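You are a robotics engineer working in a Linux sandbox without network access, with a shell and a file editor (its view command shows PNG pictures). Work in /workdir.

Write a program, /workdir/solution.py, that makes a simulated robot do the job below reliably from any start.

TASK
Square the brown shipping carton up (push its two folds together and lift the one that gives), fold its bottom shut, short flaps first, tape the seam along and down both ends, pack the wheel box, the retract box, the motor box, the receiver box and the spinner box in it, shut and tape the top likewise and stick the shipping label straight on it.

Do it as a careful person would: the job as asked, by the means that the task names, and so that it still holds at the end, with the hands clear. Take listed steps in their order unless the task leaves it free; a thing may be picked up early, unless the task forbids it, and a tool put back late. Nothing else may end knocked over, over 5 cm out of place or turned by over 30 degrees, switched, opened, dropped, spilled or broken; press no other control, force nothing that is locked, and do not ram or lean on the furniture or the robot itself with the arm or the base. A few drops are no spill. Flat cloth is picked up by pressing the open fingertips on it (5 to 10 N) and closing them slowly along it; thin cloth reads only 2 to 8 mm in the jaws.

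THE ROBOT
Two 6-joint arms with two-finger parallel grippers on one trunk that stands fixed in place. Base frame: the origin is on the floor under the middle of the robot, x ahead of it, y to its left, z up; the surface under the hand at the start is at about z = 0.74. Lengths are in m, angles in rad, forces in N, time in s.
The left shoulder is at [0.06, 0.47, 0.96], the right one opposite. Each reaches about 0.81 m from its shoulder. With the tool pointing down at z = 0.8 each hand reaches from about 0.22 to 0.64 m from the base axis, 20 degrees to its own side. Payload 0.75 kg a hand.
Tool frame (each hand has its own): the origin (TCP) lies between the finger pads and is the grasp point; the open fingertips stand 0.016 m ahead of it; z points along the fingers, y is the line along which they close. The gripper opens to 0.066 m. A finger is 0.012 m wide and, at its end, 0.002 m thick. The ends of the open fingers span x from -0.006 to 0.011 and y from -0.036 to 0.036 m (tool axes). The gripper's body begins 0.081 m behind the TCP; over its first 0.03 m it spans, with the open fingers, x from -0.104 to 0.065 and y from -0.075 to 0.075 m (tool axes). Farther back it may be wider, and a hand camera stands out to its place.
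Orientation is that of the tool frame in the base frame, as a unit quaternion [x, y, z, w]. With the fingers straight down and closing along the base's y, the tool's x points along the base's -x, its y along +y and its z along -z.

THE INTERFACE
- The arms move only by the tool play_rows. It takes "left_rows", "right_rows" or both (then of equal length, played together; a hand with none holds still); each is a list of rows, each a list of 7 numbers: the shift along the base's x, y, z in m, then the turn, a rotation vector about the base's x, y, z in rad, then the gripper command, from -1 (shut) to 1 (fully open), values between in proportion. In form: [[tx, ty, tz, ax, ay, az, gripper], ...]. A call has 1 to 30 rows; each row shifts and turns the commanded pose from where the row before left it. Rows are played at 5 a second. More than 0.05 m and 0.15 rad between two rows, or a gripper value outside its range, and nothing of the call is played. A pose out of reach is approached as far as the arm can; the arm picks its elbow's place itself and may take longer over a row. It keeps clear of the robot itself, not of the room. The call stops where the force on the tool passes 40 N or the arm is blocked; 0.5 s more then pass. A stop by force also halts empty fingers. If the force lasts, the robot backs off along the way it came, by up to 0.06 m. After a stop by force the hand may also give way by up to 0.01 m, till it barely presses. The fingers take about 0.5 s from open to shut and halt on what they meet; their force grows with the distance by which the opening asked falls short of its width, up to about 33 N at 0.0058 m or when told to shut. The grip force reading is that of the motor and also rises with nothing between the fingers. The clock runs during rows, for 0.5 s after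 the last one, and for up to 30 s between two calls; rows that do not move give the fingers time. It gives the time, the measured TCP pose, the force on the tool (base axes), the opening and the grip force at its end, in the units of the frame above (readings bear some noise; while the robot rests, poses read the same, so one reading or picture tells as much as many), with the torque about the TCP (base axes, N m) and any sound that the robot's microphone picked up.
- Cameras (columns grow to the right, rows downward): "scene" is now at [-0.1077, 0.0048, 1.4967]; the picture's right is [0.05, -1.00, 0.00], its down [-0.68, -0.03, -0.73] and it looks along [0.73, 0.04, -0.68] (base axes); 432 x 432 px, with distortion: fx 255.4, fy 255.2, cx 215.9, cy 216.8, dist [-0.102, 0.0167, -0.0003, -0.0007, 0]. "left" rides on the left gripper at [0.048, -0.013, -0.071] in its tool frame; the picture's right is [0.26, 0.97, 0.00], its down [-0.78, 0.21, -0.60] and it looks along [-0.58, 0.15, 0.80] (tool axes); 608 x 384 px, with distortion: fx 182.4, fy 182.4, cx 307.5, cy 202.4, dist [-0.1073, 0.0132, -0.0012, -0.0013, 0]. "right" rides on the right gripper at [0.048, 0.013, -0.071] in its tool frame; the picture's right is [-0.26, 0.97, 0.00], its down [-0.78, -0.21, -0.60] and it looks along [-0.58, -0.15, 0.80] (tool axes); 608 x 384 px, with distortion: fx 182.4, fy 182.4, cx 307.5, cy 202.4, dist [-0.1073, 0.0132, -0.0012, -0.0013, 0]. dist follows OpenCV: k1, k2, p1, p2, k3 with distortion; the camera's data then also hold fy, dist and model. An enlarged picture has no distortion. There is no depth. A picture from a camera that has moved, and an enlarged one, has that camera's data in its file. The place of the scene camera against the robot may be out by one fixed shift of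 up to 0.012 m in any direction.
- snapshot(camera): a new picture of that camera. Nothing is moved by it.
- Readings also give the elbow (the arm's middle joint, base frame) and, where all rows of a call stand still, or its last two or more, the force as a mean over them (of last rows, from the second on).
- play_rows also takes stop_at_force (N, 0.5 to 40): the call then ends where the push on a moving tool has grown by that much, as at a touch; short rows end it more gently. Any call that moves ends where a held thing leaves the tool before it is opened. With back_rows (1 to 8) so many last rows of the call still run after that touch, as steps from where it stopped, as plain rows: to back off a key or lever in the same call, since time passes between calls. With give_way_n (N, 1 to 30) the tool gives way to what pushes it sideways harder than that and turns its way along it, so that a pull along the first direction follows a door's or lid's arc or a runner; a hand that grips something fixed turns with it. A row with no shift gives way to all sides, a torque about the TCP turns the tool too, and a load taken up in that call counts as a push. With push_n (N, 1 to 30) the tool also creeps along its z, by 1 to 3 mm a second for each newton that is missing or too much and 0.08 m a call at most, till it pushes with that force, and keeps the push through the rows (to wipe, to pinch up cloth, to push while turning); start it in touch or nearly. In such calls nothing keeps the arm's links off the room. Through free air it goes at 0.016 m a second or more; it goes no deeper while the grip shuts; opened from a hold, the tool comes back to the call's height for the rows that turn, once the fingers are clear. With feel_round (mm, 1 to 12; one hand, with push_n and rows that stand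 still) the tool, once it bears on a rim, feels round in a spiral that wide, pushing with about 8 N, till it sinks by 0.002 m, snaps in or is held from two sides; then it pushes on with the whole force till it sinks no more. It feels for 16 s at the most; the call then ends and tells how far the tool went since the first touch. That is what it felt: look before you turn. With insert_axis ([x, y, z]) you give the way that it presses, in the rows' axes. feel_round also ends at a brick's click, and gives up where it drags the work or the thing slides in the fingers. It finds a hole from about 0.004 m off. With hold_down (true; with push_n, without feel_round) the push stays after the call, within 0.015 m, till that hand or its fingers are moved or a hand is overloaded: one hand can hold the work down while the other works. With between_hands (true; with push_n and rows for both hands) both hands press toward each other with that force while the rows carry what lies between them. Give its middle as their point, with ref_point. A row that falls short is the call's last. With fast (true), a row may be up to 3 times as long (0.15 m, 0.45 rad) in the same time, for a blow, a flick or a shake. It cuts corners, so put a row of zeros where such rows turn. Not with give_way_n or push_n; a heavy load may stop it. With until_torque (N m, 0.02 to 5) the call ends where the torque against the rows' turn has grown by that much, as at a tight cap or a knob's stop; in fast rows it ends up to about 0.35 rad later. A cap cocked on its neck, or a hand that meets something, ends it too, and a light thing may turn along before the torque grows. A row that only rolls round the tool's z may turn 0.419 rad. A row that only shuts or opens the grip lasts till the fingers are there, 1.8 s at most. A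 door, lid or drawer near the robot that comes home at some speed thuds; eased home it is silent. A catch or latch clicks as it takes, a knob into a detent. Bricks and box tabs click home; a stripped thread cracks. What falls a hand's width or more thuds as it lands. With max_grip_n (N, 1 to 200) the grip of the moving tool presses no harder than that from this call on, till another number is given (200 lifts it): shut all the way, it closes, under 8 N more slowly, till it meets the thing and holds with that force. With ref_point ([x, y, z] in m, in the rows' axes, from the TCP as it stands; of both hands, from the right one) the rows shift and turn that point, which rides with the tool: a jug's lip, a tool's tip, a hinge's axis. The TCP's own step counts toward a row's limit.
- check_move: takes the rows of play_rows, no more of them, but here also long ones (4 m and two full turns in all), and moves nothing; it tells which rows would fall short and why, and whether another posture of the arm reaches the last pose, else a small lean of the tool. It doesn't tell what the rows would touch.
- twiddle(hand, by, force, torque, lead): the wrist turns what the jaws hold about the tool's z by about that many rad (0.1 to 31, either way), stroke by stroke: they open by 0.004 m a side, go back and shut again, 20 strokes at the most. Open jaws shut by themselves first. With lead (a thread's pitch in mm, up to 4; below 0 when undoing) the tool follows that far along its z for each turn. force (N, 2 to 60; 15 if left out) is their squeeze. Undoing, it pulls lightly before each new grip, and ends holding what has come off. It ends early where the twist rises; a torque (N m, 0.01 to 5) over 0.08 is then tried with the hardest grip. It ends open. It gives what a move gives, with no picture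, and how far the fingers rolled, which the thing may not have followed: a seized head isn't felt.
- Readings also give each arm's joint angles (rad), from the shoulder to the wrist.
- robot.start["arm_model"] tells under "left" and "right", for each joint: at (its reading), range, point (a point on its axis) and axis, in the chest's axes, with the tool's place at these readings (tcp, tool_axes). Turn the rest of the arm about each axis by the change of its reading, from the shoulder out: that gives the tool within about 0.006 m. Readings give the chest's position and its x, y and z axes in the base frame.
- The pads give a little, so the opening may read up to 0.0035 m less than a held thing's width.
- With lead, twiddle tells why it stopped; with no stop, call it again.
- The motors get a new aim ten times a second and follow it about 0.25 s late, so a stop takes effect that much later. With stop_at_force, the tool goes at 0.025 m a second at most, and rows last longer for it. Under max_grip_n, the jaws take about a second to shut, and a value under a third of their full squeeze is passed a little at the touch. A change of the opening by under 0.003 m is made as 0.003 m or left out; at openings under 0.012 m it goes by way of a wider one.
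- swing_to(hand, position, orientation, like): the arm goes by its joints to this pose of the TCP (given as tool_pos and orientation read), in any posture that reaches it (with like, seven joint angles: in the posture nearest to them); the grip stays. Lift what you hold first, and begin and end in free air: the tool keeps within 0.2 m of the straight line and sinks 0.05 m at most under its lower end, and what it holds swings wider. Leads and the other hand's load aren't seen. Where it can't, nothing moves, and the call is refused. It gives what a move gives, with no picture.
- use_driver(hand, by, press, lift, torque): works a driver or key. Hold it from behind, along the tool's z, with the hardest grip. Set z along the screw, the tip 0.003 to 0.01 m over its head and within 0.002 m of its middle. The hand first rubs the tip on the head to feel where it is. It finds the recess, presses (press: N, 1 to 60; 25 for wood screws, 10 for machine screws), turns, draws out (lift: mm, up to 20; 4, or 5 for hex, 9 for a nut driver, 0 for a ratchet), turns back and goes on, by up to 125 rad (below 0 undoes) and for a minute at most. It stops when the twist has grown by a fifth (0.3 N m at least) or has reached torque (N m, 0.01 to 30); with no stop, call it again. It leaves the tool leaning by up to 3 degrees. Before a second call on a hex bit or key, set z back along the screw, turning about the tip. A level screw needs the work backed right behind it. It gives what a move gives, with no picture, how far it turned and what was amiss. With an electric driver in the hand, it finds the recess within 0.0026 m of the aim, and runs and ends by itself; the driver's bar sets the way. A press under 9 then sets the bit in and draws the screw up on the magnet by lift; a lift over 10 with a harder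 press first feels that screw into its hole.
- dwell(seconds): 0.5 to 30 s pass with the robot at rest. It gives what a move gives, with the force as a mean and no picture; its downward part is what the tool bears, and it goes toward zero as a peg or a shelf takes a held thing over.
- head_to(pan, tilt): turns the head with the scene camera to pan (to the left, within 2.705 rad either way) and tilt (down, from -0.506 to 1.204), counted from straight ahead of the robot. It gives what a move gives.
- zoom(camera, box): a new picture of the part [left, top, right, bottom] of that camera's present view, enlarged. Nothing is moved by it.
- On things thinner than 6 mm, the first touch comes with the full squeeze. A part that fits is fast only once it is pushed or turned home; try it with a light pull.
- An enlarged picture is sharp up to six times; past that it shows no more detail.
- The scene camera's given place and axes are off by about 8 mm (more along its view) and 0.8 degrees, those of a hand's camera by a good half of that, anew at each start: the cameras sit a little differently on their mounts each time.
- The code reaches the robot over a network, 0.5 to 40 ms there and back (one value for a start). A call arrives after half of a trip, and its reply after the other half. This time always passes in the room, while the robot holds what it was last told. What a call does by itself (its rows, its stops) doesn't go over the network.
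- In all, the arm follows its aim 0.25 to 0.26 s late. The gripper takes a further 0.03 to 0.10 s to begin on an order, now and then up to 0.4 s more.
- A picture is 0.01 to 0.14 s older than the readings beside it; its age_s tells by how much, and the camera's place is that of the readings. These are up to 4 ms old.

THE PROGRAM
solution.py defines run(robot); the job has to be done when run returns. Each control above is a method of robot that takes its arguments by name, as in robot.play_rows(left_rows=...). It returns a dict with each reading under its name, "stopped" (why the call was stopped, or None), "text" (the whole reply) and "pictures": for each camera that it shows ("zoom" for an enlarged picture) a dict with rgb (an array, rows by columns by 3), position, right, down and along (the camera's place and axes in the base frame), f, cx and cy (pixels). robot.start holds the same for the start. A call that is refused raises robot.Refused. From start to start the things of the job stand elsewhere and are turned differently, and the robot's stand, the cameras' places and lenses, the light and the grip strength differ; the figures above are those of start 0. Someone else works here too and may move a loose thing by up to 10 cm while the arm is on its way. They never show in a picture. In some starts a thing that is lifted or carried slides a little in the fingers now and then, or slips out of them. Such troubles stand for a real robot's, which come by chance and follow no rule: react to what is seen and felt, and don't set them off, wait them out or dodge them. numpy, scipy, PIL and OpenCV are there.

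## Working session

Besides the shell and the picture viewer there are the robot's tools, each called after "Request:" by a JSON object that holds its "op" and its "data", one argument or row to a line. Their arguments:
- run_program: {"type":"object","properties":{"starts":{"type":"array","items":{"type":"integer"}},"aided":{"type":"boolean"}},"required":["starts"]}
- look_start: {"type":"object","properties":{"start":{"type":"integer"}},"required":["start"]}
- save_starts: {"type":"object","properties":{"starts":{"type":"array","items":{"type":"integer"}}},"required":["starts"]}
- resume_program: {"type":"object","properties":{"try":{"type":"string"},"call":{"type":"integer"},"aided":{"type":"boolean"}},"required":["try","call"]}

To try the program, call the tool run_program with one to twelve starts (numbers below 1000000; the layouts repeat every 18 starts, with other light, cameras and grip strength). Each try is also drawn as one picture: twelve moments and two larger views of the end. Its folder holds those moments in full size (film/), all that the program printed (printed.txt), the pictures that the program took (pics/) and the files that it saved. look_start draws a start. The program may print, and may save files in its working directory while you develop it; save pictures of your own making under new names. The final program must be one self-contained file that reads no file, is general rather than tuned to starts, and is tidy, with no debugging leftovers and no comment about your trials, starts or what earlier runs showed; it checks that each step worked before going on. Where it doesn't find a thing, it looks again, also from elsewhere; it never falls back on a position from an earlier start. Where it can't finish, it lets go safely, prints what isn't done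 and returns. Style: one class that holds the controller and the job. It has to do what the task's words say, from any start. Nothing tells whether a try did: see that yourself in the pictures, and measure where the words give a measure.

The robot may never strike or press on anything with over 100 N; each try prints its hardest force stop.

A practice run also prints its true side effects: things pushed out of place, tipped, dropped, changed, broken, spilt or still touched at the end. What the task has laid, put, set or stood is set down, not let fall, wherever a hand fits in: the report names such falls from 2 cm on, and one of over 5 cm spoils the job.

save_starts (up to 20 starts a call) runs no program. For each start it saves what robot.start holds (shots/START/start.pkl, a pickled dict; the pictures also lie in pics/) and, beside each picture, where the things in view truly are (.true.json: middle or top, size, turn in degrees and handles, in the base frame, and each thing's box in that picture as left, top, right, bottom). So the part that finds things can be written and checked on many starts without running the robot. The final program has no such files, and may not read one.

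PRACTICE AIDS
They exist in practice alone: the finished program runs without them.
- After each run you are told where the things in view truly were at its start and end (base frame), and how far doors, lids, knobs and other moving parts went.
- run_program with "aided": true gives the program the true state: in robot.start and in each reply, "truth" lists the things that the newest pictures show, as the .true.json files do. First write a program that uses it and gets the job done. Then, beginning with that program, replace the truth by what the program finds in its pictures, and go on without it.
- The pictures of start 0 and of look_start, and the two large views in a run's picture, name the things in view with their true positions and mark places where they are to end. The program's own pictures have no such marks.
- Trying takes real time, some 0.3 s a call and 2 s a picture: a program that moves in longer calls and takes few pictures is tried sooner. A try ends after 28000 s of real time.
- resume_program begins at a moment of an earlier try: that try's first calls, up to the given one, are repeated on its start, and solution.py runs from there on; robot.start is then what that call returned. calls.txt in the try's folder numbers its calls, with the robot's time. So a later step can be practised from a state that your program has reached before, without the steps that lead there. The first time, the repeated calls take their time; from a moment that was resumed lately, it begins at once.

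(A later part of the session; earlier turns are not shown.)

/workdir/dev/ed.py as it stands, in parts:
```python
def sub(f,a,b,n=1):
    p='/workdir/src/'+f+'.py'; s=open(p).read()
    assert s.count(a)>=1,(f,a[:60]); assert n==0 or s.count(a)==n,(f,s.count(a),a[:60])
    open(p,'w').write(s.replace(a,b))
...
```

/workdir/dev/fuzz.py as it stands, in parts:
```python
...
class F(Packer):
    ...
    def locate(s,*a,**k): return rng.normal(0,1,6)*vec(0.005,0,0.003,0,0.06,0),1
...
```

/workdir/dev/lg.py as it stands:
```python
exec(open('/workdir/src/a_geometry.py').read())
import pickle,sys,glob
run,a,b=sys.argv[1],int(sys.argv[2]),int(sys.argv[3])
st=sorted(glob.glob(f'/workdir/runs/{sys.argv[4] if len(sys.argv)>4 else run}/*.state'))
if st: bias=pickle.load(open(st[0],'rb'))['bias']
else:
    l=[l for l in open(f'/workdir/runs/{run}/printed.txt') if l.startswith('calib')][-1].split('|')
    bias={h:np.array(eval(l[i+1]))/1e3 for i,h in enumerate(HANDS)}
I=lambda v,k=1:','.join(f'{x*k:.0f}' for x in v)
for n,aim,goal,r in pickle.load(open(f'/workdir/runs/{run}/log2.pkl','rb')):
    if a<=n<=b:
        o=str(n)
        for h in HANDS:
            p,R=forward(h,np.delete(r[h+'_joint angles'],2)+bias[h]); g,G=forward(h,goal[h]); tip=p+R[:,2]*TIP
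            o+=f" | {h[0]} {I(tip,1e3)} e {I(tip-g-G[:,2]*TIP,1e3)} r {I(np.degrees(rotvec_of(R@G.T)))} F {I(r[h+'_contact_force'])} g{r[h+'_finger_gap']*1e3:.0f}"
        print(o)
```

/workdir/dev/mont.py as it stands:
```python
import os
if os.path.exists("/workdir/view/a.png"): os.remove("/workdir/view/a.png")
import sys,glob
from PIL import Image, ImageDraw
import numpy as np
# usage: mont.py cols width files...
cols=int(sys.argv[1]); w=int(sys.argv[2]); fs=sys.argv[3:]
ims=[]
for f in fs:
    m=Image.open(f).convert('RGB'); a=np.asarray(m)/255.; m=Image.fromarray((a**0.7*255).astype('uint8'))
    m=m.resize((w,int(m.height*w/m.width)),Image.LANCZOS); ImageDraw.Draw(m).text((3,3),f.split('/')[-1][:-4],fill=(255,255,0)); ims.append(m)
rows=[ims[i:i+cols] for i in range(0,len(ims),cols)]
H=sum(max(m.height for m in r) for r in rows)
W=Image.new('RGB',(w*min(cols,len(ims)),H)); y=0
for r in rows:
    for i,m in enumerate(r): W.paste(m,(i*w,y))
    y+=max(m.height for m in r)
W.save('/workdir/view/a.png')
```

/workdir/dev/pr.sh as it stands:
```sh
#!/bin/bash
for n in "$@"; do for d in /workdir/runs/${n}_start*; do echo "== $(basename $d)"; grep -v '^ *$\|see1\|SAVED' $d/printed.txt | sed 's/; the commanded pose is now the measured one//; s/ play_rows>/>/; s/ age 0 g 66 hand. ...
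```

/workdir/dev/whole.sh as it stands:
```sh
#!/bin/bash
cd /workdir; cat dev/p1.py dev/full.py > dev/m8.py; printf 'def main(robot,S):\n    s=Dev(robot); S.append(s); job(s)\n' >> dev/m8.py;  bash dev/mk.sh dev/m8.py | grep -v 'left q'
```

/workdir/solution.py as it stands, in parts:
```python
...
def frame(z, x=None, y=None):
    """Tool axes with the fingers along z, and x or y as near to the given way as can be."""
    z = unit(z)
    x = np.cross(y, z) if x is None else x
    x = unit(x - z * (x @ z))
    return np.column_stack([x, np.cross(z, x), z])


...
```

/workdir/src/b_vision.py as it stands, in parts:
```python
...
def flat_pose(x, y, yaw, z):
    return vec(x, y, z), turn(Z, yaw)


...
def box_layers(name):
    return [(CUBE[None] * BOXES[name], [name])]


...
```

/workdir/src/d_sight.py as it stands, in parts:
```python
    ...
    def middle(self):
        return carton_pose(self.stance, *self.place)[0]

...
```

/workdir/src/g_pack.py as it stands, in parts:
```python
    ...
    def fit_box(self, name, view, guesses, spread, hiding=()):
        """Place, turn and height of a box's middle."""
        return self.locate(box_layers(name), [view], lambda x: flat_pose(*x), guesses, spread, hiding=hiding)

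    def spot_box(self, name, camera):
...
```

```bash
cd /workdir; cat src/c_arms.py src/d_sight.py
```

```text
# Where the carton is worked on: x, y and the way of its seam.
FLAT_X = 0.445
STAND_PLACE = vec(0.375, 0.02, 90)
TAPE_PLACE = vec(0.37, 0.06, 41)
TURN_PLACE = vec(0.38, 0.02, 47)

# Two stacks that leave the near short flap room to swing. For each box: the box under it, how far behind
# its middle it is held, and its middle along the seam with the hand's lean, as it sinks and as it is let go.
STOWAGE = {'wheel': (None, 0.016, (0.04, 28), (0.072, 30)), 'retract': ('wheel', 0.016, (0.04, 28), (0.072, 30)),
           'motor': (None, 0.0, (-0.022, 15), (-0.008, 18)), 'receiver': ('retract', 0.012, (0.04, 28), (0.072, 31)),
           'spinner': ('motor', 0.0, (-0.012, 18), (0.007, 18))}

# Joint angles from which the hand cameras look at the flat carton.
OUTLOOKS = np.array([[0.5, 0.6, 1.0, 0.35, 1.7, -0.3], [0.0, 0.33, 1.7, 0.74, 1.38, -1.36], [0.27, 0.34, 1.76, 0.68, 1.11, -2.1],
                     [0.55, -0.04, 2.2, 0.52, 0.51, -1.02], [0.75, 0.17, 1.9, 0.0, 0.67, 0.22], [0.65, 0.09, 2.0, -0.05, 0.66, 1.36],
                     [1.1, 0.06, 1.76, -0.55, 1.17, 1.13], [0.62, 0.5, 1.1, -0.08, 1.62, 1.3]])


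class Packer:
    def __init__(self, robot):
        self.robot = robot
        self.now = robot.start
        self.bias = {h: np.zeros(6) for h in HANDS}  # true joint angles less their readings
        self.trim = {h: np.zeros(6) for h in HANDS}  # lead of the aim that carries the load
        self.lead = {h: np.zeros(6) for h in HANDS}  # lead of the aim that overcomes friction
        self.aim = {h: self.reading(h) for h in HANDS}  # what the motors were last told
        self.goal = {h: self.joints(h) for h in HANDS}  # where the joints are meant to be
        self.jaws = {h: 1.0 for h in HANDS}
        self.heard = ''
        self.adrift = set()  # hands whose aim the robot has cut short
        self.gain = {c: np.ones(3) for c in CAMERAS}  # white balance
        self.slip = {c: np.zeros(6) for c in CAMERAS}  # errors of the cameras on their mounts
        self.lens = {}
        self.stance = 'lying'
        self.place = vec(0.42, 0.01, 90, 2)  # the carton's x, y, way of its seam and angle between its walls
        self.gun = None  # the tape gun's pose in the left hand
        self.gun_home = self.gun_place = None  # where it belongs while it is away, and where it was lifted from
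        self.strips = []  # for each strip of tape on the seam, whether it was heard to stay whole
        self.box_home = None  # the right hand's pose where it picked up the box that it holds
        self.upper, self.lower = np.zeros(4), np.zeros(4)  # angles of the carton's flaps
        self.expected = []  # the state that the carton is being brought into, till it is seen

    # Arms

    def call(self, name, **arguments):
        reply = getattr(self.robot, name)(**arguments)
        if 'left_tool_pos' in reply:
            self.now = reply
        self.heard += ' '.join(line for line in reply['text'].splitlines() if line.startswith('heard'))
        return reply

    def reading(self, hand):
        return np.array(self.now[hand + '_tool_pos']), Rotation.from_quat(self.now[hand + '_orientation']).as_matrix()

    def joints(self, hand):
        return np.delete(self.now[hand + '_joint angles'], 2) + self.bias[hand]

    def pose(self, hand):
        return forward(hand, self.joints(hand))

    def target(self, hand):
        return forward(hand, self.goal[hand])

    def gap(self, hand):
        return self.now[hand + '_finger_gap']

    def span(self):
        """The distance between the two hands' fingertips."""
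        left, right = (placed(self.pose(h), Z * TIP) for h in HANDS)
        return np.linalg.norm(left - right)

    def solve(self, hand, pose):
        """Joint angles for the pose, or for one a little short of it where the arm is stretched."""
        for most in np.arange(0.603, 0.55, -0.003):
            reached = within_reach(hand, pose, most)
            if np.linalg.norm(reached[0] - pose[0]) < 0.03 and (q := inverse(hand, reached)) is not None:
                return q
        raise RuntimeError(f'the {hand} hand cannot reach {pose[0].round(3)}')

    def drive(self, paths, push={}, again=4):
        """Play lists of joint angles, one per hand, with the leads for load and friction added.

        A nearly straight elbow is moved slowly, since its friction reads as a great force there.
        """
        rows, stages = {h: [] for h in paths}, []
        last, gaps = {h: self.joints(h) for h in paths}, {h: self.gap(h) for h in paths}
        for i in range(max(map(len, paths.values()))):
            aims, parts = {}, 1
            for h, path in paths.items():
                q = self.goal[h] = path[min(i, len(path) - 1)]
                way = q - last[h]
                self.lead[h] = np.where(np.abs(way) > 0.002, FRICTION * np.sign(way), self.lead[h] * (i > 0))
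                last[h] = q
                parts = max(parts, int(abs(way[2]) / (0.02 + 0.3 * max(q[2] - 0.5, 0) ** 2)))
                lead = self.trim[h] + self.lead[h] + self.strain(h, push.get(h, np.zeros(3)))
                aims[h] = forward(h, np.clip(q - self.bias[h] + lead, LOW, HIGH))
            parts = max(parts, *(steps(self.aim[h], aims[h], 0.049, 0.147) for h in paths))
            stages += [i] * parts
            for h in paths:
                rows[h] += [[*map(float, offset(self.aim[h], aims[h]) / parts), float(self.jaws[h])]] * parts
                self.aim[h] = aims[h]
        for first in range(0, len(stages), 30):
            reply = self.call('play_rows', **{h + '_rows': rows[h][first:first + 30] for h in paths})
            self.adrift |= {h for h in paths if h + ' hand out of reach' in reply['text']}
            if reply['stopped']:
                self.adrift |= set(paths)
                self.aim.update({h: self.reading(h) for h in paths})
                row = re.search(r'row (\d+).*left the tool', reply['stopped'])
                if row and again and all(self.gap(h) > 0.3 * gaps[h] - 0.0003 for h in paths):
                    i = stages[first + int(row[1]) - 1]
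                    return self.drive({h: path[min(i, len(path) - 1):] for h, path in paths.items()}, push, again - 1)
                self.goal.update({h: self.joints(h) for h in paths})
                self.relax(*paths)
                raise RuntimeError(f'a move was cut short ({reply["stopped"]})')

    def route(self, paths, shift, angle):
        """Joint angles along straight lines through lists of poses, in step for both hands."""
        paths = {h: path if isinstance(path, list) else [path] for h, path in paths.items()}
        here = {h: self.target(h) for h in paths}
        out = {h: [] for h in paths}
        for i in range(max(map(len, paths.values()))):
            there = {h: path[min(i, len(path) - 1)] for h, path in paths.items()}
            count = max(steps(here[h], there[h], shift, angle) for h in paths)
            for h in paths:
                out[h] += [self.solve(h, between(here[h], there[h], (k + 1) / count)) for k in range(count)]
            here = there
        return out

    def glide(self, shift=0.03, push={}, **paths):
        """Move along straight lines through poses, without feedback on the way; `push` gives forces to put on."""
        self.drive(self.route(paths, shift, 0.12), push)

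    def travel(self, **poses):
        """Move through free air, joint by joint, without dipping."""
        def joints_at(t):
            q = q0 + (q1 - q0) * t
            passing = forward(h, q)
            dip = between(self.target(h), forward(h, q1), t)[0][2] - passing[0][2]
            return np.r_[arm_angles(h, within_reach(h, shifted(passing, Z * dip), 0.6)), q[3:]] if dip > 0.002 else q

        paths = {}
        for h, pose in poses.items():
            q0, q1 = self.goal[h], self.solve(h, pose)
            marks = [forward(h, joints_at(t)) for t in np.linspace(0, 1, 11)]
            count = max(steps(a, b, 0.004, 0.013) for a, b in zip(marks, marks[1:]))
            paths[h] = [joints_at((k + 1) / count) for k in range(count)]
        self.drive(paths)

    def learn_load(self, hand):
        """Take over as load whatever part of the joints' lag friction cannot explain."""
        q = inverse(hand, self.aim[hand])
        if q is not None:
            lag = q + self.bias[hand] - self.joints(hand) - self.strain(hand, np.zeros(3))
            self.trim[hand] = np.clip(np.clip(self.trim[hand], lag - FRICTION, lag + FRICTION), -MAX_TRIM, MAX_TRIM)

    def strain(self, hand, push):
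        """How far the joints give under a push of the fingertips or the roller, and under the gun's weight."""
        J, R = jacobian(hand, self.goal[hand]), self.target(hand)[1]
        loads = [(Z * TIP, push)]
        if hand == 'left' and self.gun:
            loads = [(self.gun[0], push), (placed(self.gun, GUN_CENTRE), Z * GUN_WEIGHT)]
        return sum(np.r_[force, np.cross(R @ point, force)] for point, force in loads) @ J / STIFFNESS

    def relax(self, *hands):
        for h in hands:
            self.trim[h] = np.zeros(6)

    def creep(self, shift, **paths):
        """Move through poses in short steps, making up for the load."""
        route = self.route(paths, shift, shift * 10)
        for qs in zip(*route.values()):
            for h in route:
                self.learn_load(h)
            self.drive({h: [q] for h, q in zip(route, qs)})

    def miss(self, hand):
        return offset(self.target(hand), self.pose(hand))

    def settle(self, *hands, within=0.002, tries=4):
        for _ in range(tries):
            late = [h for h in hands if np.linalg.norm(self.miss(h) * vec(1, 1, 1, 0.1, 0.1, 0.1)) > within]
            if not late:
                return
            for h in late:
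                self.learn_load(h)
            self.drive({h: [self.goal[h]] for h in late})

    def grip(self, rows=3, most=200, **jaws):
        self.jaws.update(jaws)
        self.call('play_rows', max_grip_n=most, **{h + '_rows': [[0.0] * 6 + [float(g)]] * rows for h, g in jaws.items()})

    def swing(self, hand, pose):
        """Give the motors a fresh aim."""
        q = self.goal[hand] = self.solve(hand, pose)
        self.adrift.discard(hand)
        p, R = self.aim[hand] = forward(hand, q - self.bias[hand])
        self.call('swing_to', hand=hand, position=p.tolist(), orientation=Rotation.from_matrix(R).as_quat().tolist(),
                  like=np.insert(q - self.bias[hand], 2, 0).tolist())

    def rise(self, height, *hands):
        """Lift the hands straight up; where a wrist cannot keep the hand's way, it stays as it is."""
        self.relax(*hands)
        paths = {}
        for h in hands:
            q = self.goal[h]
            while (pose := forward(h, q))[0][2] < height - 0.01 and len(paths.setdefault(h, [])) < 15:
                pose = within_reach(h, shifted(pose, Z * min(0.04, height - pose[0][2])), max(0.57, stretch(h, pose) - 0.005))
                new = inverse(h, pose)
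                q = np.r_[arm_angles(h, pose), q[3:]] if new is None or new[4] < 0.2 or np.abs(new - q).max() > 0.6 else new
                paths[h].append(q)
        if paths:
            self.drive(paths)

    def park(self, *hands):
        """Out of the way, with the hand cameras facing the middle of the table."""
        self.relax(*hands)
        self.jaws.update(dict.fromkeys(hands, 1))
        poses = {h: (vec(0.33, 0.38 * SIDE[h], 1.06), frame(-Z, x=Y * SIDE[h])) for h in hands}
        self.travel(**poses)
        for h in hands:
            if h in self.adrift or np.abs(self.joints(h) - self.goal[h]).max() > 0.4:
                self.swing(h, poses[h])

    # Sight

    def look(self, camera, middle=None, size=None):
        """A view from a camera; with a middle and a size, an enlarged one of that space."""
        joints = self.joints(camera) - self.bias[camera] if camera in HANDS else None
        if middle is None:
            picture = self.call('snapshot', camera=camera)['pictures'][camera]
        else:
            lens = self.corrected(dict(self.lens[camera], joints=joints))
            whole = vec(*lens['rgb'].shape[1::-1]) - 1
            part = whole * np.clip(size * lens['f'][0] / np.linalg.norm(middle - lens['pose'][0]) / whole[1], 0.17, 1)
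            corner = np.clip(project(lens, middle) - part / 2, 0, whole - part)
            picture = self.call('zoom', camera=camera, box=[round(v) for v in (*corner, *corner + part)])['pictures']['zoom']
        view = make_view(picture, self.gain[camera])
        view.update(camera=camera, joints=joints, mount=view['pose'])
        if camera in HANDS:
            view['mount'] = compose(invert(forward(camera, joints)), view['pose'])
        if middle is None:
            self.lens[camera] = view
        return self.corrected(view)

    def corrected(self, view):
        return dict(view, pose=eye(view, self.bias.get(view['camera']), self.slip[view['camera']]))

    def solids(self, place, upper, rocked=0.0):
        rock = Z * TALL - turn(X, rocked) @ Z * TALL, turn(X, rocked)
        return placed(compose(carton_pose(self.stance, *place), rock), carton_solids(place[3], upper, self.lower))

    def middle(self):
        return carton_pose(self.stance, *self.place)[0]

    def match(self, views, shear=0.5, flaps=1):
        """Fit the carton to the views and tell how well it fits; the numbers say how unsure its angles are."""
        likes = [likeness(v, 'carton', 'tape') for v in views]
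        if self.stance == 'lying':
            shear, flaps = shear if shear > 1 else 0.01, 0.01

        def draw(x):
            solids = self.solids(x[:4], x[4:8], x[8])
            return [project(v, solids) for v in views]

        guess = np.r_[self.place, self.upper, 0]
        spread = np.r_[0.04, 0.04, 12, shear, np.ones(4) * flaps, 2 if self.stance == 'upright' and len(views) > 1 else 0.01]
        rough = overlay(lambda x: draw(np.r_[x, guess[4:]]), self.place, spread[:4] * vec(1, 1, 1, shear > 1), likes)[0]
        x, quality = fit(draw, np.r_[rough, guess[4:]], guess, spread, views, likes, (10, 6, 3))
        return x[:4], x[4:8], quality

    def survey(self, cameras=CAMERAS, **unsure):
        """Find the carton anew and tell how far it is from where it was thought to be."""
        for size in (0.55, 0.9):
            place, upper, quality = self.match([self.look(c, self.middle(), size) for c in cameras], **unsure)
            if quality > 0.55:
                change = np.linalg.norm((place - self.place) * vec(1, 1, 0.002, 0))
                self.place, self.upper = place, upper
                return change
        raise RuntimeError('the carton is not seen in the shape that it should have')

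    def tell_apart(self, *uppers):
        """Find whether the carton is as it was, as expected or has its upper flaps at one of these sets of angles."""
        states = [(self.stance, self.place, upper, self.lower) for upper in (self.upper, *uppers)] + self.expected
        views, qualities = [self.look(c, vec(0.4, 0.02, 0.82), 0.65) for c in CAMERAS], []
        for self.stance, self.place, self.upper, self.lower in states:
            qualities.append(self.match(views, shear=10, flaps=8)[2])
        self.stance, self.place, self.upper, self.lower = states[np.argmax(qualities)]
        self.survey(shear=10, flaps=8)
        self.expected = []

    def locate(self, layers, views, pose_of, guesses, spread, **unseen):
        """Fit a thing, given as layers of solids with their colours, from the best of some guesses."""
        seen = [(v, solids, likeness(v, *colours, **unseen)) for v in views for solids, colours in layers]
        likes = [like for _, _, like in seen]

        def draw(x):
            pose = pose_of(x)
            return [project(v, placed(pose, solids)) for v, solids, _ in seen]

        rough = max((overlay(draw, guess, spread, likes) for guess in guesses), key=lambda found: found[1])[0]
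        return fit(draw, rough, rough, spread, [v for v, _, _ in seen], likes, (8, 5, 3))

    def patches(self, view, colour, z, radius):
        """Middles of the clearest patches of a colour, of about this radius, at a level over the table."""
        step = 0.005
        grid = np.stack(np.meshgrid(np.arange(0.15, 0.85, step), np.arange(-0.68, 0.68, step), z), -1)[:, :, 0]
        coloured = sample((likeness(view, colour) > 0).astype(float), project(view, grid))
        clarity = gaussian_filter(coloured, 0.6 * radius / step) - gaussian_filter(coloured, 1.8 * radius / step)
        peaks = (clarity == maximum_filter(clarity, round(2 * radius / step))) & (clarity > 0.12)
        return grid[peaks][np.argsort(-clarity[peaks]), :2]

    def balance(self, views):
        """Take the white balance of a camera from the carton's board."""
        solids = self.solids(self.place, self.upper)
        board = [v['rgb'][(paint(project(v, solids), v['rgb'].shape[:2]) > 0) & (likeness(v, 'warm') > 0)] for v in views]
        if sum(map(len, board)) < 500:
            raise RuntimeError('the flat carton is not found')
        gain = CARD_RGB / np.median(np.concatenate(board), axis=0)
        self.gain[views[0]['camera']] *= gain
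        return [tinted(v, gain) for v in views]

    def centre_on_fingers(self, views):
        """The shift of a hand camera on its mount, from the outline of the open fingers."""
        view = dict(views[0], rgb=np.percentile([v['rgb'] for v in views], 85, axis=0))
        dark = np.where(view['rgb'].max(2) < 0.3, 1, -1).astype(np.float32)
        return fit(lambda x: [project(dict(view, pose=shifted(view['mount'], x)), FINGERS)],
                   np.zeros(3), np.zeros(3), np.full(3, 0.005), [view], [dark], (14, 7, 3, 2))[0]

    def calibrate(self):
        """Find the joints' and the cameras' errors from many views of the flat carton's outline."""
        self.call('head_to', pan=0.0, tilt=0.85)
        self.park(*HANDS)
        self.balance([self.look('scene')])
        for _ in range(3):
            self.survey(['scene'])
            views = {h: [self.look(h)] for h in HANDS}
            for q in OUTLOOKS:
                self.travel(**{h: forward(h, q) for h in HANDS})
                for h in HANDS:
                    views[h].append(self.look(h))
            self.park(*HANDS)
            if self.survey(['scene']) < 0.004 and self.adjust(views) > 0.7:
                return
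        raise RuntimeError('the cameras do not agree about the flat carton')

    def adjust(self, views):
        views = {c: self.balance(v) for c, v in dict(views, scene=[self.look('scene', self.middle(), 0.6)]).items()}
        likes = {c: [likeness(v, 'carton') for v in views[c]] for c in CAMERAS}

        def draw(x, cameras=CAMERAS):
            solids = self.solids(np.r_[x[:3], self.place[3]], self.upper)
            errors = dict(zip(CAMERAS, x[3:].reshape(3, 2, 6)))
            return [project(dict(v, pose=eye(v, *errors[c])), solids) for c in cameras for v in views[c]]

        arm, mount = vec(0.02, 0.02, 0.02, 0.04, 0.04, 0.05), np.repeat([0.0005, 0.005], 3)
        spread = np.r_[0.03, 0.03, 3, arm, np.repeat([0.008, 0.012], 3), arm, mount, arm, mount]
        guess = np.r_[self.place[:3], np.zeros(36)]
        for h, at in zip(HANDS, (15, 27)):
            guess[at + 6:at + 9] = self.centre_on_fingers(views[h])
        x = guess.copy()
        for h, at in zip(HANDS, (15, 27)):
            x[at:at + 6] = overlay(lambda b: draw(np.r_[x[:at], b, x[at + 6:]], [h]), np.zeros(6), arm, likes[h])[0]
        x, quality = fit(draw, x, guess, spread, *(sum((a[c] for c in CAMERAS), []) for a in (views, likes)), (12, 8, 4, 3, 3))
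        self.place[:3] = x[:3]
        for c, (bias, slip) in zip(CAMERAS, x[3:].reshape(3, 2, 6)):
            self.slip[c] = slip
            if c in HANDS:
                self.goal[c] = self.goal[c] + bias - self.bias[c]
                self.bias[c] = bias
        return quality
```

```bash
cd /workdir; cat src/y_job.py src/z_run.py; cat dev/full.py; cat dev/p1.py; cat dev/mk.sh; bash dev/pr.sh 102 | head -40
```

```text
    # The job

    def bring_to_tape_place(self):
        move, within = (self.carry, 0.015) if self.upper[2] < 30 else (self.slide_by_corners, 0.02)
        self.insist(lambda: move(TAPE_PLACE), lambda: self.near(*TAPE_PLACE, within), 'the carton is not where it is taped')

    def let_go(self):
        """Put back what the hands hold and take them out of the way."""
        laden = {'left': self.gun, 'right': self.box_home}
        if free := [h for h in HANDS if not laden[h]]:
            self.grip(**{h: min(1, self.gap(h) / 0.033 - 0.4) for h in free})
        self.rise(1.06, *HANDS)
        if self.box_home:
            self.return_box()
        self.park('right')
        if self.gun:
            self.rise(1.15, 'left')
        if self.gun_home:
            self.return_gun()
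        self.park('left')

    def recover(self):
        """Clear the hands away and find out how the carton stands."""
        self.let_go()
        folded = (0, 0), (0, 35), (0, 95), (48, 90), (90, 90), (-15, 0)
        self.tell_apart(*[vec(*angles, *angles) for angles in folded if self.stance != 'lying'])

    def attempt(self, step, *arguments):
        """Do a step, afresh if it goes wrong; tells whether it is done."""
        for again in range(4):
            try:
                if again:
                    self.recover()
                step(*arguments)
                return True
            except (RuntimeError, self.robot.Refused) as trouble:
                print(f'Trouble: {trouble}.')
        return False

    def plan(self):
        return {'calibrating': [[self.calibrate]],
                'squaring the carton up': [[self.square_up]],
                'folding the bottom': [[self.start_short_flaps], [self.fold_short_flaps], [self.bring_to_tape_place], [self.crease_long_flaps]],
                'taping the bottom': [[self.seal]],
                'turning the carton over': [[self.turn_over], [self.bring_to_tape_place], [self.flare_long_flaps]],
                **{f'packing the {name} box': [[self.pack_box, name]] for name in BOXES},
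                'folding the top': [[self.fold_top]],
                'taping the top': [[self.seal]],
                'sticking the label on': [[self.stick_label]]}

    def work(self):
        plan = self.plan()
        for i, steps in enumerate(plan.values()):
            if not all(self.attempt(*step) for step in steps):
                print(f'Not done: {", ".join(list(plan)[i:])}.')
                try:
                    self.let_go()
                except (RuntimeError, self.robot.Refused) as trouble:
                    print(f'The hands are not clear: {trouble}.')
                return
        print('The carton is packed, taped and labelled.')


def run(robot):
    Packer(robot).work()
STEPS=['calibrate','slide_flat','pop_open','stand_up','twist_square','start_short_flaps','fold_short_flaps','carry','crease_long_flaps','hold_long_flaps','tape_seam','roll_over','flare_long_flaps','stow_box','fold_top','stick_label']
def wrapstep(name):
    f=getattr(Dev,name)
    def g(s,*a,**k):
        r=f(s,*a,**k); s.v['k']=s.v.get('k',0)+1
        if name=='stow_box': boxline(s,a[0],'stowed')
        if name=='stick_label': labline(s,'end')
        if name in('stick_label',): s.peek(s.middle(),0.4,f'{name}{s.v["k"]}')
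        s.save(f'{s.v["k"]:02d}{name.split("_")[0]}'); return r
    setattr(Dev,name,g)
for _n in STEPS: wrapstep(_n)
def job(s,first=0,last=99):
    steps=sum(s.plan().values(),[])
    for step in steps[first:last]:
        if DRY: step[0](*step[1:])
        elif not s.attempt(*step): print('GAVE UP'); s.let_go(); return
    print('ALL DONE')
_ts=Dev.tape_shows
def ts(s,view,marks):
    far=marks[0][0]>0; r=_ts(s,view,marks)
    if not DRY:
        Image.fromarray((np.clip(view['rgb'],0,1)*255).astype(np.uint8)).save(f'tape{s.n}.jpg')
        print('   tape', 'far' if far else 'near', ''.join('#' if b else '.' for b in _ts(s,view,[((1 if far else -1)*0.124,-k/1e3) for k in range(5,90,5)])), 'ok' if r.all() else ''.join('#' if b else '.' for b in r), s.strips)
    return r|DRY
Dev.tape_shows=ts
if DRY:
    Dev.span=lambda s:(0.41 if s.jaws['left']<0 and s.target('right')[0][2]<0.82 else 0.39); _i=Dev.insist
    Dev.insist=lambda s,a,d,f:(a(),d())
    _tw=Dev.pop_open
if DRY:
    def _ta(s): s.stance,s.place,s.upper,s.lower=s.expected[-1]
    Dev.tell_apart=_ta
    Dev.roller_place=lambda s:vec(-110,5)*(1 if s.v.setdefault('rp',0)>=0 else 1) if s.target('left')[0][0]<0.36 else vec(136,-45)
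def boxline(s,name,tag='',snap=True):
    if snap: s.look('scene')
    t=s.T.get(name+' box')
    if not t: return
    c,d,W=s.axes(); p=vec(*t['centre'])
    print(f"[{s.n}] {tag} {name} {I(p,1e3)} yaw {t['yaw']} tilt {t['tilt']} | s,w {I([(p-c)@d,(p-c)@W],1e3)} age {s.n-t['n']} g {s.gap('right')*1e3:.0f} hand {I(s.pose('right')[0],1e3)} e {I(s.miss('right')[:3],1e3)} T {I(s.trim['right'],1e3)}")
_fb=Dev.fit_box
def fb(s,name,view,g,sp,*a):
    x,q=_fb(s,name,view,g,sp,*a); t=s.T.get(name+' box')
    if t and (s.verbose or q<0.75 or np.linalg.norm(x[:2]-t['centre'][:2])>0.006): print(f"   f{_K[0]} {name} {view['camera']} q{q:.2f} err {I(x[:2]-t['centre'][:2],1e3)} {wrap(x[2]-t['yaw'],90):.0f} z {(x[3]-t['centre'][2])*1e3:.0f}")
    return x,q
Dev.fit_box=fb
if DRY:
    exec(open('/workdir/dev/q2.py').read().split('\n',1)[1].split("if __name")[0].replace('import json','import json,glob')); L=layout(5); L['receiver'][0]=0.5
    Dev.find_box=lambda s,n:np.r_[L[n],TABLE+BOXES[n][2]/2]; Dev.gap=lambda s,h:(0.05 if h=="right" else 0.022) if s.jaws[h]<0 else 0.066; BOXES={k:np.r_[v[0],0.05,v[2]] for k,v in BOXES.items()}
if DRY: Dev.find_label=lambda s:flat_pose(0.52,0.465,0,0.815)
def labline(s,tag=''):
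    s.look('scene'); t=s.T.get('shipping label'); c,d,W=s.axes()
    if t: p=vec(*t['centre'])-c; print(f"[{s.n}] {tag} label s,w,z {I([p@d,p@W,p[2]-s.top()],1e3)} yaw {wrap(t['yaw']+90-s.place[2],180):.0f} tilt {t['tilt']} ft {t.get('foot_top_z')} age {s.n-t['n']} e {I(s.miss('left')[:3],1e3)} F {I(s.now['left_contact_force'])}")

_fe=Dev.feel_box
def fe(s,name,held):
    new=_fe(s,name,held); t=s.T.get(name+' box')
    if t and not DRY:
        e0,e1=[s.axes()[1]@(compose(s.pose('right'),h)[0]-t['centre'])*1e3 for h in(held,new)]
        print(f"   f{_K[0]} feel {name} q{LASTQ[0]:.2f} err along {e0:.0f} -> {e1:.0f} age {s.n-t['n']}")
    return new
Dev.feel_box=fe
_dr=Dev.draw_box
def dr(s,name,place,shift):
    print('   draw',name,I(place*vec(1e3,1e3,1,1e3)),'by',I(shift,1e3)); _dr(s,name,place,shift); boxline(s,name,'drawn')
    if DRY: L[name]=np.array(L[name])+np.r_[shift[:2],0]
Dev.draw_box=dr
if DRY: Dev.spot_box=lambda s,n,c:np.r_[L[n],TABLE+BOXES[n][2]/2]
#!/bin/bash
# usage: mk.sh main.py [state]   builds the dev solution and dry-runs it
cd /workdir; cat src/[a-y]_*.py dev/dv.py dev/g.py "$1" > solution.py; python3 dev/dry.py $2
== 102_start48
   f2 motor scene q1.00 err 5,-4 0 z -1
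   f4 spinner scene q1.00 err 5,-4 -0 z -0
   f8 feel retract q0.34 err along 2 -> 2 age 0
   f9 retract right q0.69 err 21,8 0 z 2
[523] stowed retract 422,111,793 yaw -139.0 tilt 0 | s,w 68,8
   f10 motor scene q0.99 err 6,-4 0 z -1
   f12 spinner scene q0.97 err 5,-4 -0 z -0
   f13 motor right q0.57 err 6,-1 -0 z -13
  <539> stopped in row 1 (right hand): the force on the tool passed its limit at 40 N
Trouble: a move was cut short (stopped in row 1 (right hand): the force on the tool passed its limit at 40 N).
   [550] f21 see3 q0.74 376,61,41,88 u -17,0,-16,4 in 370,62,748 yaw 41
   f24 spinner scene q0.95 err 5,-4 -0 z -0
   f25 motor right q0.72 err 3,-3 0 z -0
   f28 feel motor q1.00 err along 4 -> 4 age 0
   f29 motor right q0.91 err 9,-2 0 z 0
[592] stowed motor 364,61,766 yaw -140.0 tilt 3 | s,w -9,8
   f31 spinner scene q1.00 err 5,-4 -0 z -0
   f35 feel receiver q0.76 err along 3 -> 4 age 0
   f36 receiver right q0.95 err 8,-5 -0 z -0
[630] stowed receiver 426,113,821 yaw -139.0 tilt 0 | s,w 69,6
   f37 spinner scene q0.99 err 5,-4 -0 z -0
   f41 feel spinner q0.77 err along 3 -> 4 age 0
   f42 spinner right q0.93 err 7,-4 -1 z 5
[666] stowed spinner 376,69,806 yaw -49.0 tilt 3 | s,w 2,5
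ALL DONE
```

```bash
cd /workdir; cat src/b_vision.py; ls runs/102_start48/*.jpg | head -30
```

```text
# Carton: half its inner length, width and height, the flaps' length and the board's thickness.
LONG, WIDE, TALL, FLAP, BOARD = 0.12, 0.085, 0.0467, 0.085, 0.004
DIAGONAL = bearing(vec(LONG + BOARD, WIDE + BOARD))
BOXES = {'wheel': vec(0.085, 0.054, 0.03), 'retract': vec(0.08, 0.048, 0.032), 'motor': vec(0.075, 0.054, 0.04),
         'receiver': vec(0.066, 0.044, 0.024), 'spinner': vec(0.056, 0.054, 0.042)}
LABEL = vec(0.114, 0.076, 0.0004)
LABEL_LEVEL = TABLE + 0.075
LABEL_GRASP = tip_at(X * (0.014 - LABEL[0] / 2), turn(Z, -30) @ frame(X, y=Z))
ROLL = vec(-0.1085, 0.058, 0)
GUN_CENTRE, GUN_WEIGHT = vec(-0.12, 0.045, 0), 3.5
GUN_PINCH, GUN_LEAN = vec(-0.19, 0.0335, -0.016), 42
CARD_RGB = vec(0.6, 0.47, 0.32)

# Colours: hue and its spread in degrees, least and most saturation, least brightness.
COLOURS = {'warm': (31, 22, 0.2, 0.7, 0.2), 'carton': (31, 11, 0.3, 0.64, 0.08), 'tape': (34, 9, 0.62, 1.1, 0.12), 'gun': (3, 12, 0.27, 1.1, 0.12),
           'wheel': (48, 8, 0.55, 1.1, 0.2), 'retract': (40, 100, -1, 0.17, 0.27), 'motor': (219, 10, 0.48, 1.1, 0.08),
           'receiver': (140, 30, 0.27, 1.1, 0.08), 'spinner': (355, 23, 0.3, 1.1, 0.1), 'label': (40, 100, -1, 0.17, 0.45)}
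FINGERS = np.array([[[x, y * side, z] for xs, ys, z in (((-0.003, 0.009), (0.033, 0.035), 0.015),
                                                        ((-0.006, 0.0155), (0.033, 0.044), -0.013))
                     for x in xs for y in ys] for side in (-1, 1)])
CUBE = np.array([[i, j, k] for i in (-0.5, 0.5) for j in (-0.5, 0.5) for k in (-0.5, 0.5)])


def block(middle, *edges):
    return middle + CUBE @ np.array(edges)


def slab(start, end, rise, thickness):
    """A board that stands on the line from start to end."""
    return block((start + end + rise + thickness) / 2, end - start, rise, thickness)


def disc(middle, radius, height):
    return np.array([middle + heading(a) * radius + Z * height * k for a in range(0, 360, 15) for k in (-0.5, 0.5)])


def placed(pose, solids):
    return pose[0] + solids @ pose[1].T


def flat_pose(x, y, yaw, z):
    return vec(x, y, z), turn(Z, yaw)


def gun_layers():
    """The tape gun's coloured parts: origin in the roller, z along it, the handle towards -x."""
    handle = np.tile(block(vec(-0.2355, 0.0335, 0), X * 0.121, Y * 0.022, Z * 0.028), (6, 1))
    ribbon = np.tile(slab(vec(-0.06, 0.085, -0.024), vec(-0.006, -0.008, -0.024), Z * 0.048, X * 0.001), (6, 1))
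    return [(np.array([handle, disc(ROLL + Z * 0.025, 0.038, 0.001)]), ['gun']),
            (np.array([handle, disc(ROLL, 0.055, 0.048), ribbon]), ['gun', 'tape'])]


def gun_grasp(lay, lean=GUN_LEAN):
    """The hand's pose on the gun that lies thus."""
    return compose(lay, tip_at(GUN_PINCH, leaning(-X * lean, x=X)))


def cramped(lay):
    """Whether the gun that lies thus is too near the trunk for the leaning hand."""
    return placed(lay, GUN_PINCH)[0] < 0.365


def alike(lay, other):
    return np.linalg.norm(placed(lay, GUN_CENTRE) - placed(other, GUN_CENTRE)) < 0.02 and lay[1][:, 0] @ other[1][:, 0] > cos(10)


def box_layers(name):
    return [(CUBE[None] * BOXES[name], [name])]


def clearance(points, things):
    """How far points on the table keep from things, given by their place and size."""
    return min((np.abs((points[..., :2] - place[:2]) @ turn(Z, place[2])[:2, :2]) - size[:2] / 2).max(-1).min()
               for place, size in things)


def finger_room(place, things):
    """The room that the things leave for the open fingers beside a box."""
    return clearance(placed(flat_pose(*place), CUBE * vec(0.03, 0.08, 0)), things)


def label_solids(droop):
    """The label in three parts, hanging from its -x end."""
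    parts = [turn(Y, droop * k) @ X * LABEL[0] / 3 for k in (0, 1, 1.3)]
    ends = np.cumsum([-X * LABEL[0] / 2] + parts, axis=0)
    return np.array([block(end + part / 2, part, Y * LABEL[1], Z * LABEL[2]) for end, part in zip(ends, parts)])


def carton_solids(shear, upper, lower):
    """Walls and flaps, x along the seam and z along the tube. Flaps go right, far, left, near; 90 is shut."""
    across = heading(shear) * WIDE
    corners = [-X * LONG - across, X * LONG - across, X * LONG + across, -X * LONG + across]
    solids = []
    for i, (a, b) in enumerate(zip(corners, corners[1:] + corners[:1])):
        along = unit(b - a)
        out = np.cross(along, Z)
        solids.append(slab(a - Z * TALL, b - Z * TALL, 2 * TALL * Z, out * BOARD))
        for up, angle in ((Z, upper[i]), (-Z, lower[i])):
            hinge = up * (TALL + BOARD * (i % 2 == 0))
            solids.append(slab(a + hinge + along * 0.003, b + hinge - along * 0.003,
                               FLAP * (up * cos(angle) - out * sin(angle)), BOARD * (out * cos(angle) + up * sin(angle))))
    return np.array(solids)


def carton_pose(stance, x, y, seam, shear):
    """Lying, its upper flaps point to the left of the way `seam`; on stilts, it stands on its lower flaps."""
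    if stance == 'lying':
        return vec(x, y, TABLE + BOARD + WIDE * sin(shear)), turn(Z, seam) @ turn(X, -90)
    return vec(x, y, TABLE + TALL + BOARD + (FLAP if stance == 'on stilts' else BOARD)), turn(Z, seam)


def make_view(picture, gain):
    rgb, f = picture['rgb'], vec(picture['f'], picture.get('fy', picture['f']))
    centre = vec(picture['cx'], picture['cy'])
    if picture.get('dist') is not None:
        rgb = cv2.undistort(rgb, np.array([[f[0], 0, centre[0]], [0, f[1], centre[1]], Z]), np.array(picture['dist']))
    axes = np.column_stack([picture['right'], picture['down'], picture['along']])
    return tinted({'rgb': cv2.GaussianBlur(rgb.astype(np.float32) / 255, (0, 0), 0.7), 'f': f, 'centre': centre,
                   'pose': (np.array(picture['position']), axes)}, gain)


def tinted(view, gain):
    rgb = (view['rgb'] * gain).astype(np.float32)
    h, s, v = cv2.split(cv2.cvtColor(rgb, cv2.COLOR_RGB2HSV))
    return dict(view, rgb=rgb, hsv=(np.where(s < 0.075, 40, h), s, v))


def whitened(view):
    """The view with its white parts at a set brightness."""
    h, s, v = view['hsv']
    return tinted(view, 0.8 / max(0.3, np.percentile(v * (s < 0.17), 98)))


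def eye(view, bias, slip):
    """Where the camera truly was, given the joints' errors and its own error on its mount."""
    pose = view['mount'][0] + slip[:3], spin(slip[3:]) @ view['mount'][1]
    return compose(forward(view['camera'], view['joints'] + bias), pose) if view['camera'] in HANDS else pose


def project(view, points):
    seen = (points - view['pose'][0]) @ view['pose'][1]
    return view['centre'] + view['f'] * seen[..., :2] / np.maximum(seen[..., 2:], 0.01)


def likeness(view, *colours, dark=0, hiding=()):
    """1 where the view has one of the colours, 0 or `dark` where other things or the dark robot may hide them, else -1."""
    h, s, v = view['hsv']
    like = np.where((s < 0.3) & (v < 0.26) | (v < 0.08), dark, -1).astype(np.float32)
    for colour in (*hiding, *colours):
        hue, spread, pale, rich, dim = COLOURS[colour]
        like[(np.abs(wrap(h - hue)) < spread) & (s > pale) & (s < rich) & (v > dim)] = colour in colours
    return like


def paint(drawing, shape):
    cover = np.zeros(shape, np.uint8)
    for solid in np.clip(drawing * 16, -1e6, 1e6).astype(np.int32):
        cv2.fillConvexPoly(cover, cv2.convexHull(solid), 1, shift=4)
    return cover


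def sample(image, pixels):
    return map_coordinates(image, [pixels[..., 1], pixels[..., 0]], order=1)


def trace(view, like, drawing, reach):
    """Match points of the drawn solids' common outline with edges of the coloured area near them."""
    marks = []
    for k, solid in enumerate(drawing):
        hull = cv2.convexHull(solid.astype(np.float32), returnPoints=False).ravel()
        for i, j in zip(hull, np.roll(hull, -1)):
            count = min(200, round(np.linalg.norm(solid[j] - solid[i]) / 5))
            marks += [(k, i, j, (n + 0.5) / count) for n in range(count)]
    marks = np.reshape(marks, (-1, 4))
    (k, i, j), t = marks[:, :3].T.astype(int), marks[:, 3:]
    points, along = drawing[k, i] * (1 - t) + drawing[k, j] * t, drawing[k, j] - drawing[k, i]
    normals = along[:, ::-1] * vec(1, -1) / np.linalg.norm(along, axis=1, keepdims=True)
    cover = paint(drawing, like.shape).astype(np.float32)
    outer = (sample(cover, points + 2 * normals) + sample(cover, points + 5 * normals) < 0.2) \
        & (sample(cover, points - normals) > 0.5)
    span = np.arange(-reach - 3, reach + 3.1, 0.5)
    lines = points[:, None] + normals[:, None] * span[:, None]
    kind = sample(like, lines)
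    rgb = np.stack([sample(view['rgb'][..., c], lines) for c in range(3)], -1)
    strength = np.linalg.norm(rgb[:, 7:-5] - rgb[:, 5:-7], axis=2) * (kind[:, :-12] > 0.5) * (kind[:, 12:] < -0.5)
    strength = strength * (1 - 0.5 * (span[6:-6] / reach) ** 2)
    found = outer & (strength.max(1) > 0.01)
    edges = lines[np.arange(len(lines)), 6 + strength.argmax(1)]
    open_to_view = outer & (np.abs(kind[:, [0, -1]]).min(1) > 0.5)
    return (k[found], i[found], j[found], t[found], normals[found], edges[found]), (found | open_to_view).sum()


def overlay(draw, guess, spread, likes):
    """Roughly the parameters for which the drawn solids cover most of the coloured area and least else."""
    small = [like[::2, ::2] for like in likes]

    def score(x):
        return sum(like[paint(d / 2, like.shape) > 0].sum() for like, d in zip(small, draw(x)))

    x, best = guess, score(guess)
    for size in (1, 0.5, 0.25, 0.12, 0.06):
        for _ in range(12):
            before = best
            for step in np.r_[np.diag(spread), -np.diag(spread)] * size:
                if (new := score(x + step)) > best:
                    x, best = x + step, new
            if best == before:
                break
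    return x, best


def fit(draw, x, guess, spread, views, likes, reaches):
    """The parameters that lay the outlines on the edges, and the share of the outlines that then has an edge."""
    for reach in reaches:
        traces = [trace(*seen, reach) for seen in zip(views, likes, draw(x))]

        def errors(x):
            gaps = [((d[k, i] * (1 - t) + d[k, j] * t - edges) * normals).sum(1)
                    for d, ((k, i, j, t, normals, edges), _) in zip(draw(x), traces)]
            gaps = np.concatenate(gaps)
            return np.r_[gaps / (1 + (3 * gaps / reach) ** 2) ** 0.25, 2 * (x - guess) / spread]

        result = least_squares(errors, x, x_scale=spread, max_nfev=6)
        x = result.x
    near = np.abs(result.fun[:-len(x)]) < 1.3
    return x, near.sum() / max(20, sum(count for _, count in traces))


runs/102_start48/fit001.jpg
runs/102_start48/fit002.jpg
runs/102_start48/fit003.jpg
runs/102_start48/fit004.jpg
runs/102_start48/fit005.jpg
runs/102_start48/fit006.jpg
runs/102_start48/fit007.jpg
runs/102_start48/fit008.jpg
runs/102_start48/fit009.jpg
runs/102_start48/fit010.jpg
runs/102_start48/fit011.jpg
runs/102_start48/fit012.jpg
runs/102_start48/fit013.jpg
runs/102_start48/fit014.jpg
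runs/102_start48/fit015.jpg
runs/102_start48/fit016.jpg
runs/102_start48/fit017.jpg
runs/102_start48/fit018.jpg
runs/102_start48/fit019.jpg
runs/102_start48/fit020.jpg
runs/102_start48/fit021.jpg
runs/102_start48/fit022.jpg
runs/102_start48/fit023.jpg
runs/102_start48/fit024.jpg
runs/102_start48/fit025.jpg
runs/102_start48/fit026.jpg
runs/102_start48/fit027.jpg
runs/102_start48/fit028.jpg
runs/102_start48/fit029.jpg
runs/102_start48/fit030.jpg
```

```bash
cd /workdir; python3 dev/mont.py 2 600 runs/102_start48/fit013.jpg runs/102_start48/fit025.jpg; python3 dev/lg.py 102_start48 530 541
```

```text
530 | l 328,381,1044 e -2,1,0 r -0,0,0 F 1,-1,1 g66 | r 498,-327,852 e -5,-1,-10 r -0,2,0 F -8,-2,-0 g66
531 | l 328,381,1044 e -2,1,0 r -0,0,0 F -1,-0,0 g66 | r 498,-327,802 e -5,-1,-9 r -0,1,0 F 2,1,2 g66
532 | l 328,381,1044 e -2,1,0 r -0,0,0 F -0,0,0 g66 | r 498,-327,802 e -5,-1,-9 r -0,1,-0 F -2,0,-5 g66
533 | l 328,381,1044 e -2,1,0 r -0,0,0 F -0,-0,0 g66 | r 502,-327,808 e -1,-1,-3 r -0,0,0 F -0,-0,-4 g66
534 | l 328,381,1044 e -2,1,0 r -0,0,0 F 1,-0,0 g66 | r 503,-326,811 e 0,0,0 r -0,-0,0 F 4,0,-5 g66
536 | l 328,381,1044 e -2,1,0 r -0,0,0 F 0,-0,0 g66 | r 507,-324,783 e 3,-1,8 r 0,-1,0 F -1,-3,14 g66
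537 | l 328,381,1044 e -2,1,0 r -0,0,0 F 1,0,0 g66 | r 507,-325,783 e 4,-1,8 r 0,-1,-0 F -3,-3,22 g66
538 | l 328,381,1044 e -2,1,0 r -0,0,0 F -0,-1,0 g66 | r 507,-325,783 e 4,-1,8 r 0,-1,-1 F -5,-5,32 g66
539 | l 328,381,1044 e -2,1,0 r -0,0,0 F -0,0,-0 g66 | r 507,-324,784 e 4,-1,9 r 0,-1,-1 F -3,-1,5 g66
540 | l 328,381,1044 e -2,1,0 r -0,0,0 F -0,-0,-1 g66 | r 507,-324,784 e 0,0,-0 r 0,0,0 F -2,0,2 g66
541 | l 328,381,1044 e -2,1,0 r -0,0,0 F 0,-0,-0 g66 | r 512,-326,1041 e 4,-1,-3 r -1,0,-0 F -12,-2,-4 g66
```

View /workdir/view/a.png

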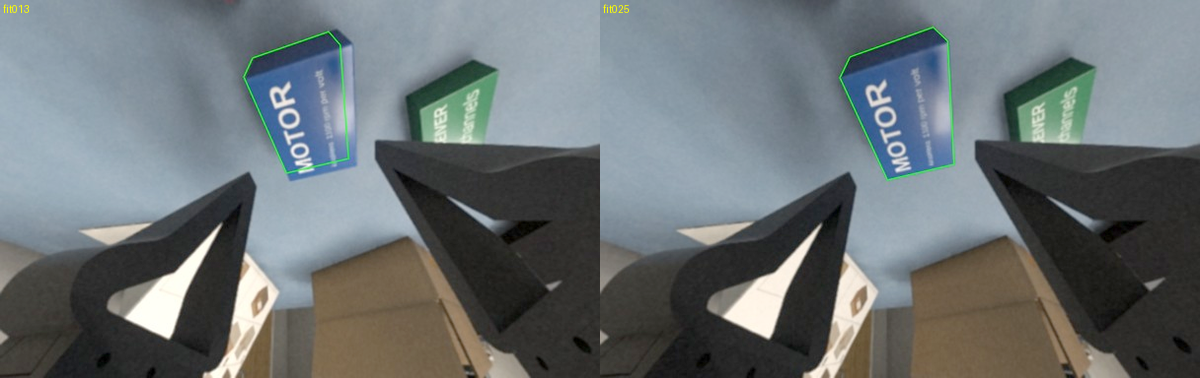

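```bash
cd /workdir; grep -h ' right q' runs/09[1-9]_*/printed.txt runs/10*/printed.txt | awk '{q=substr($4,2); if (q>0.75) print $NF}' | sort -n | uniq -c | tr '\n' ' '; echo; grep -n 'fit_box' src/*.py
```

```text
      2 -13       2 -12       1 -9       4 -8       2 -7       4 -6      12 -5      17 -4      46 -3      70 -2      49 -1      32 -0      32 0      16 1       4 2       5 3       1 4       1 5       1 6 
src/g_pack.py:4:    def fit_box(self, name, view, guesses, spread, hiding=()):
src/g_pack.py:15:                place, quality = self.fit_box(name, view, guesses, vec(0.015, 0.015, 12, 0.0001), hiding)
src/g_pack.py:68:            seen, quality = self.fit_box(name, self.look('right'), [place], vec(0.008, 0.008, 6, 0.002))
src/g_pack.py:192:        seen, quality = self.fit_box(name, self.look('right'), [guess], vec(0.012, 0.008, 6, 0.002))
```

```bash
cd /workdir; cp -r src src_104; python3 - <<'P'
exec(open('dev/ed.py').read())
sub('src/g_pack.py','''        """Place, turn and height of a box's middle."""
        return self.locate(box_layers(name), [view], lambda x: flat_pose(*x), guesses, spread, hiding=hiding)
''','''        """Place, turn and height of a box's middle. Glare makes a box look smaller, so the height is bounded."""
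        def bounded(x):
            return np.r_[x[:3], guesses[0][3] + np.clip(x[3] - guesses[0][3], -0.0025, 0.0025)]

        x, quality = self.locate(box_layers(name), [view], lambda x: flat_pose(*bounded(x)), guesses, spread, hiding=hiding)
        return bounded(x), quality
''')
P
head -20 src/a_geometry.py; cat dev/ed.py
```

```text
import itertools
import re

import cv2
import numpy as np
from scipy.ndimage import gaussian_filter, map_coordinates, maximum_filter
from scipy.optimize import least_squares
from scipy.spatial.transform import Rotation

HANDS = ('left', 'right')
CAMERAS = ('scene',) + HANDS
SIDE = {'left': 1, 'right': -1}
X, Y, Z = np.eye(3)
TABLE = 0.74

# Arm: joint limits, stiffness (N m/rad) and the lag that friction causes (rad).
LOW = np.array([-3.054, -1.815, 0.035, -3.054, -1.833, -3.054])
HIGH = np.array([3.054, 1.222, 3.107, 3.054, 2.199, 3.054])
STIFFNESS = np.array([50.0, 250.0, 240.0, 70.0, 40.0, 10.0])
FRICTION = np.array([0.002, 0.012, 0.006, 0.004, 0.005, 0.004])
def sub(f,a,b,n=1):
    p='/workdir/src/'+f+'.py'; s=open(p).read()
    assert s.count(a)>=1,(f,a[:60]); assert n==0 or s.count(a)==n,(f,s.count(a),a[:60])
    open(p,'w').write(s.replace(a,b))
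def cut(f,a,b,new):
    p='/workdir/src/'+f+'.py'; s=open(p).read(); i=s.index(a); j=s.index(b,i+1) if b else len(s)
    open(p,'w').write(s[:i]+new+s[j:])Traceback (most recent call last):
  File "<stdin>", line 2, in <module>
  File "<string>", line 2, in sub
FileNotFoundError: [Errno 2] No such file or directory: '/workdir/src/src/g_pack.py.py'
```

```bash
cd /workdir; python3 - <<'P'
exec(open('dev/ed.py').read())
sub('g_pack','''        """Place, turn and height of a box's middle."""
        return self.locate(box_layers(name), [view], lambda x: flat_pose(*x), guesses, spread, hiding=hiding)
''','''        """Place, turn and height of a box's middle. Glare makes a box look smaller, so the height is bounded."""
        def bounded(x):
            return np.r_[x[:3], guesses[0][3] + np.clip(x[3] - guesses[0][3], -0.0025, 0.0025)]

        x, quality = self.locate(box_layers(name), [view], lambda x: flat_pose(*bounded(x)), guesses, spread, hiding=hiding)
        return bounded(x), quality
''')
sub('a_geometry','import itertools\n','''"""Set up a flat shipping carton, tape its bottom, pack five boxes in it, tape its top and label it.

Things are found by laying models of their outlines on the pictures. The joints are soft, so moves are planned
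in joint angles, with leads for friction and load, after the joints' errors have been measured with the cameras.
A pose is a pair of position and rotation matrix in the base frame. Angles are in degrees, but those of joints in rad.
"""
import itertools
''')
P
bash dev/whole.sh | tail -5; cat > dev/final.sh <<'E'
#!/bin/bash
cd /workdir; cat src/*.py > solution.py; python3 -c "import ast;ast.parse(open('solution.py').read())"; python3 -m pyflakes solution.py 2>/dev/null; wc solution.py; md5sum solution.py
E
bash dev/final.sh
```

```text
dry ok 568
 1783 10671 87336 solution.py
8291e156de92434b1dca446b1d50d1fa  solution.py
```

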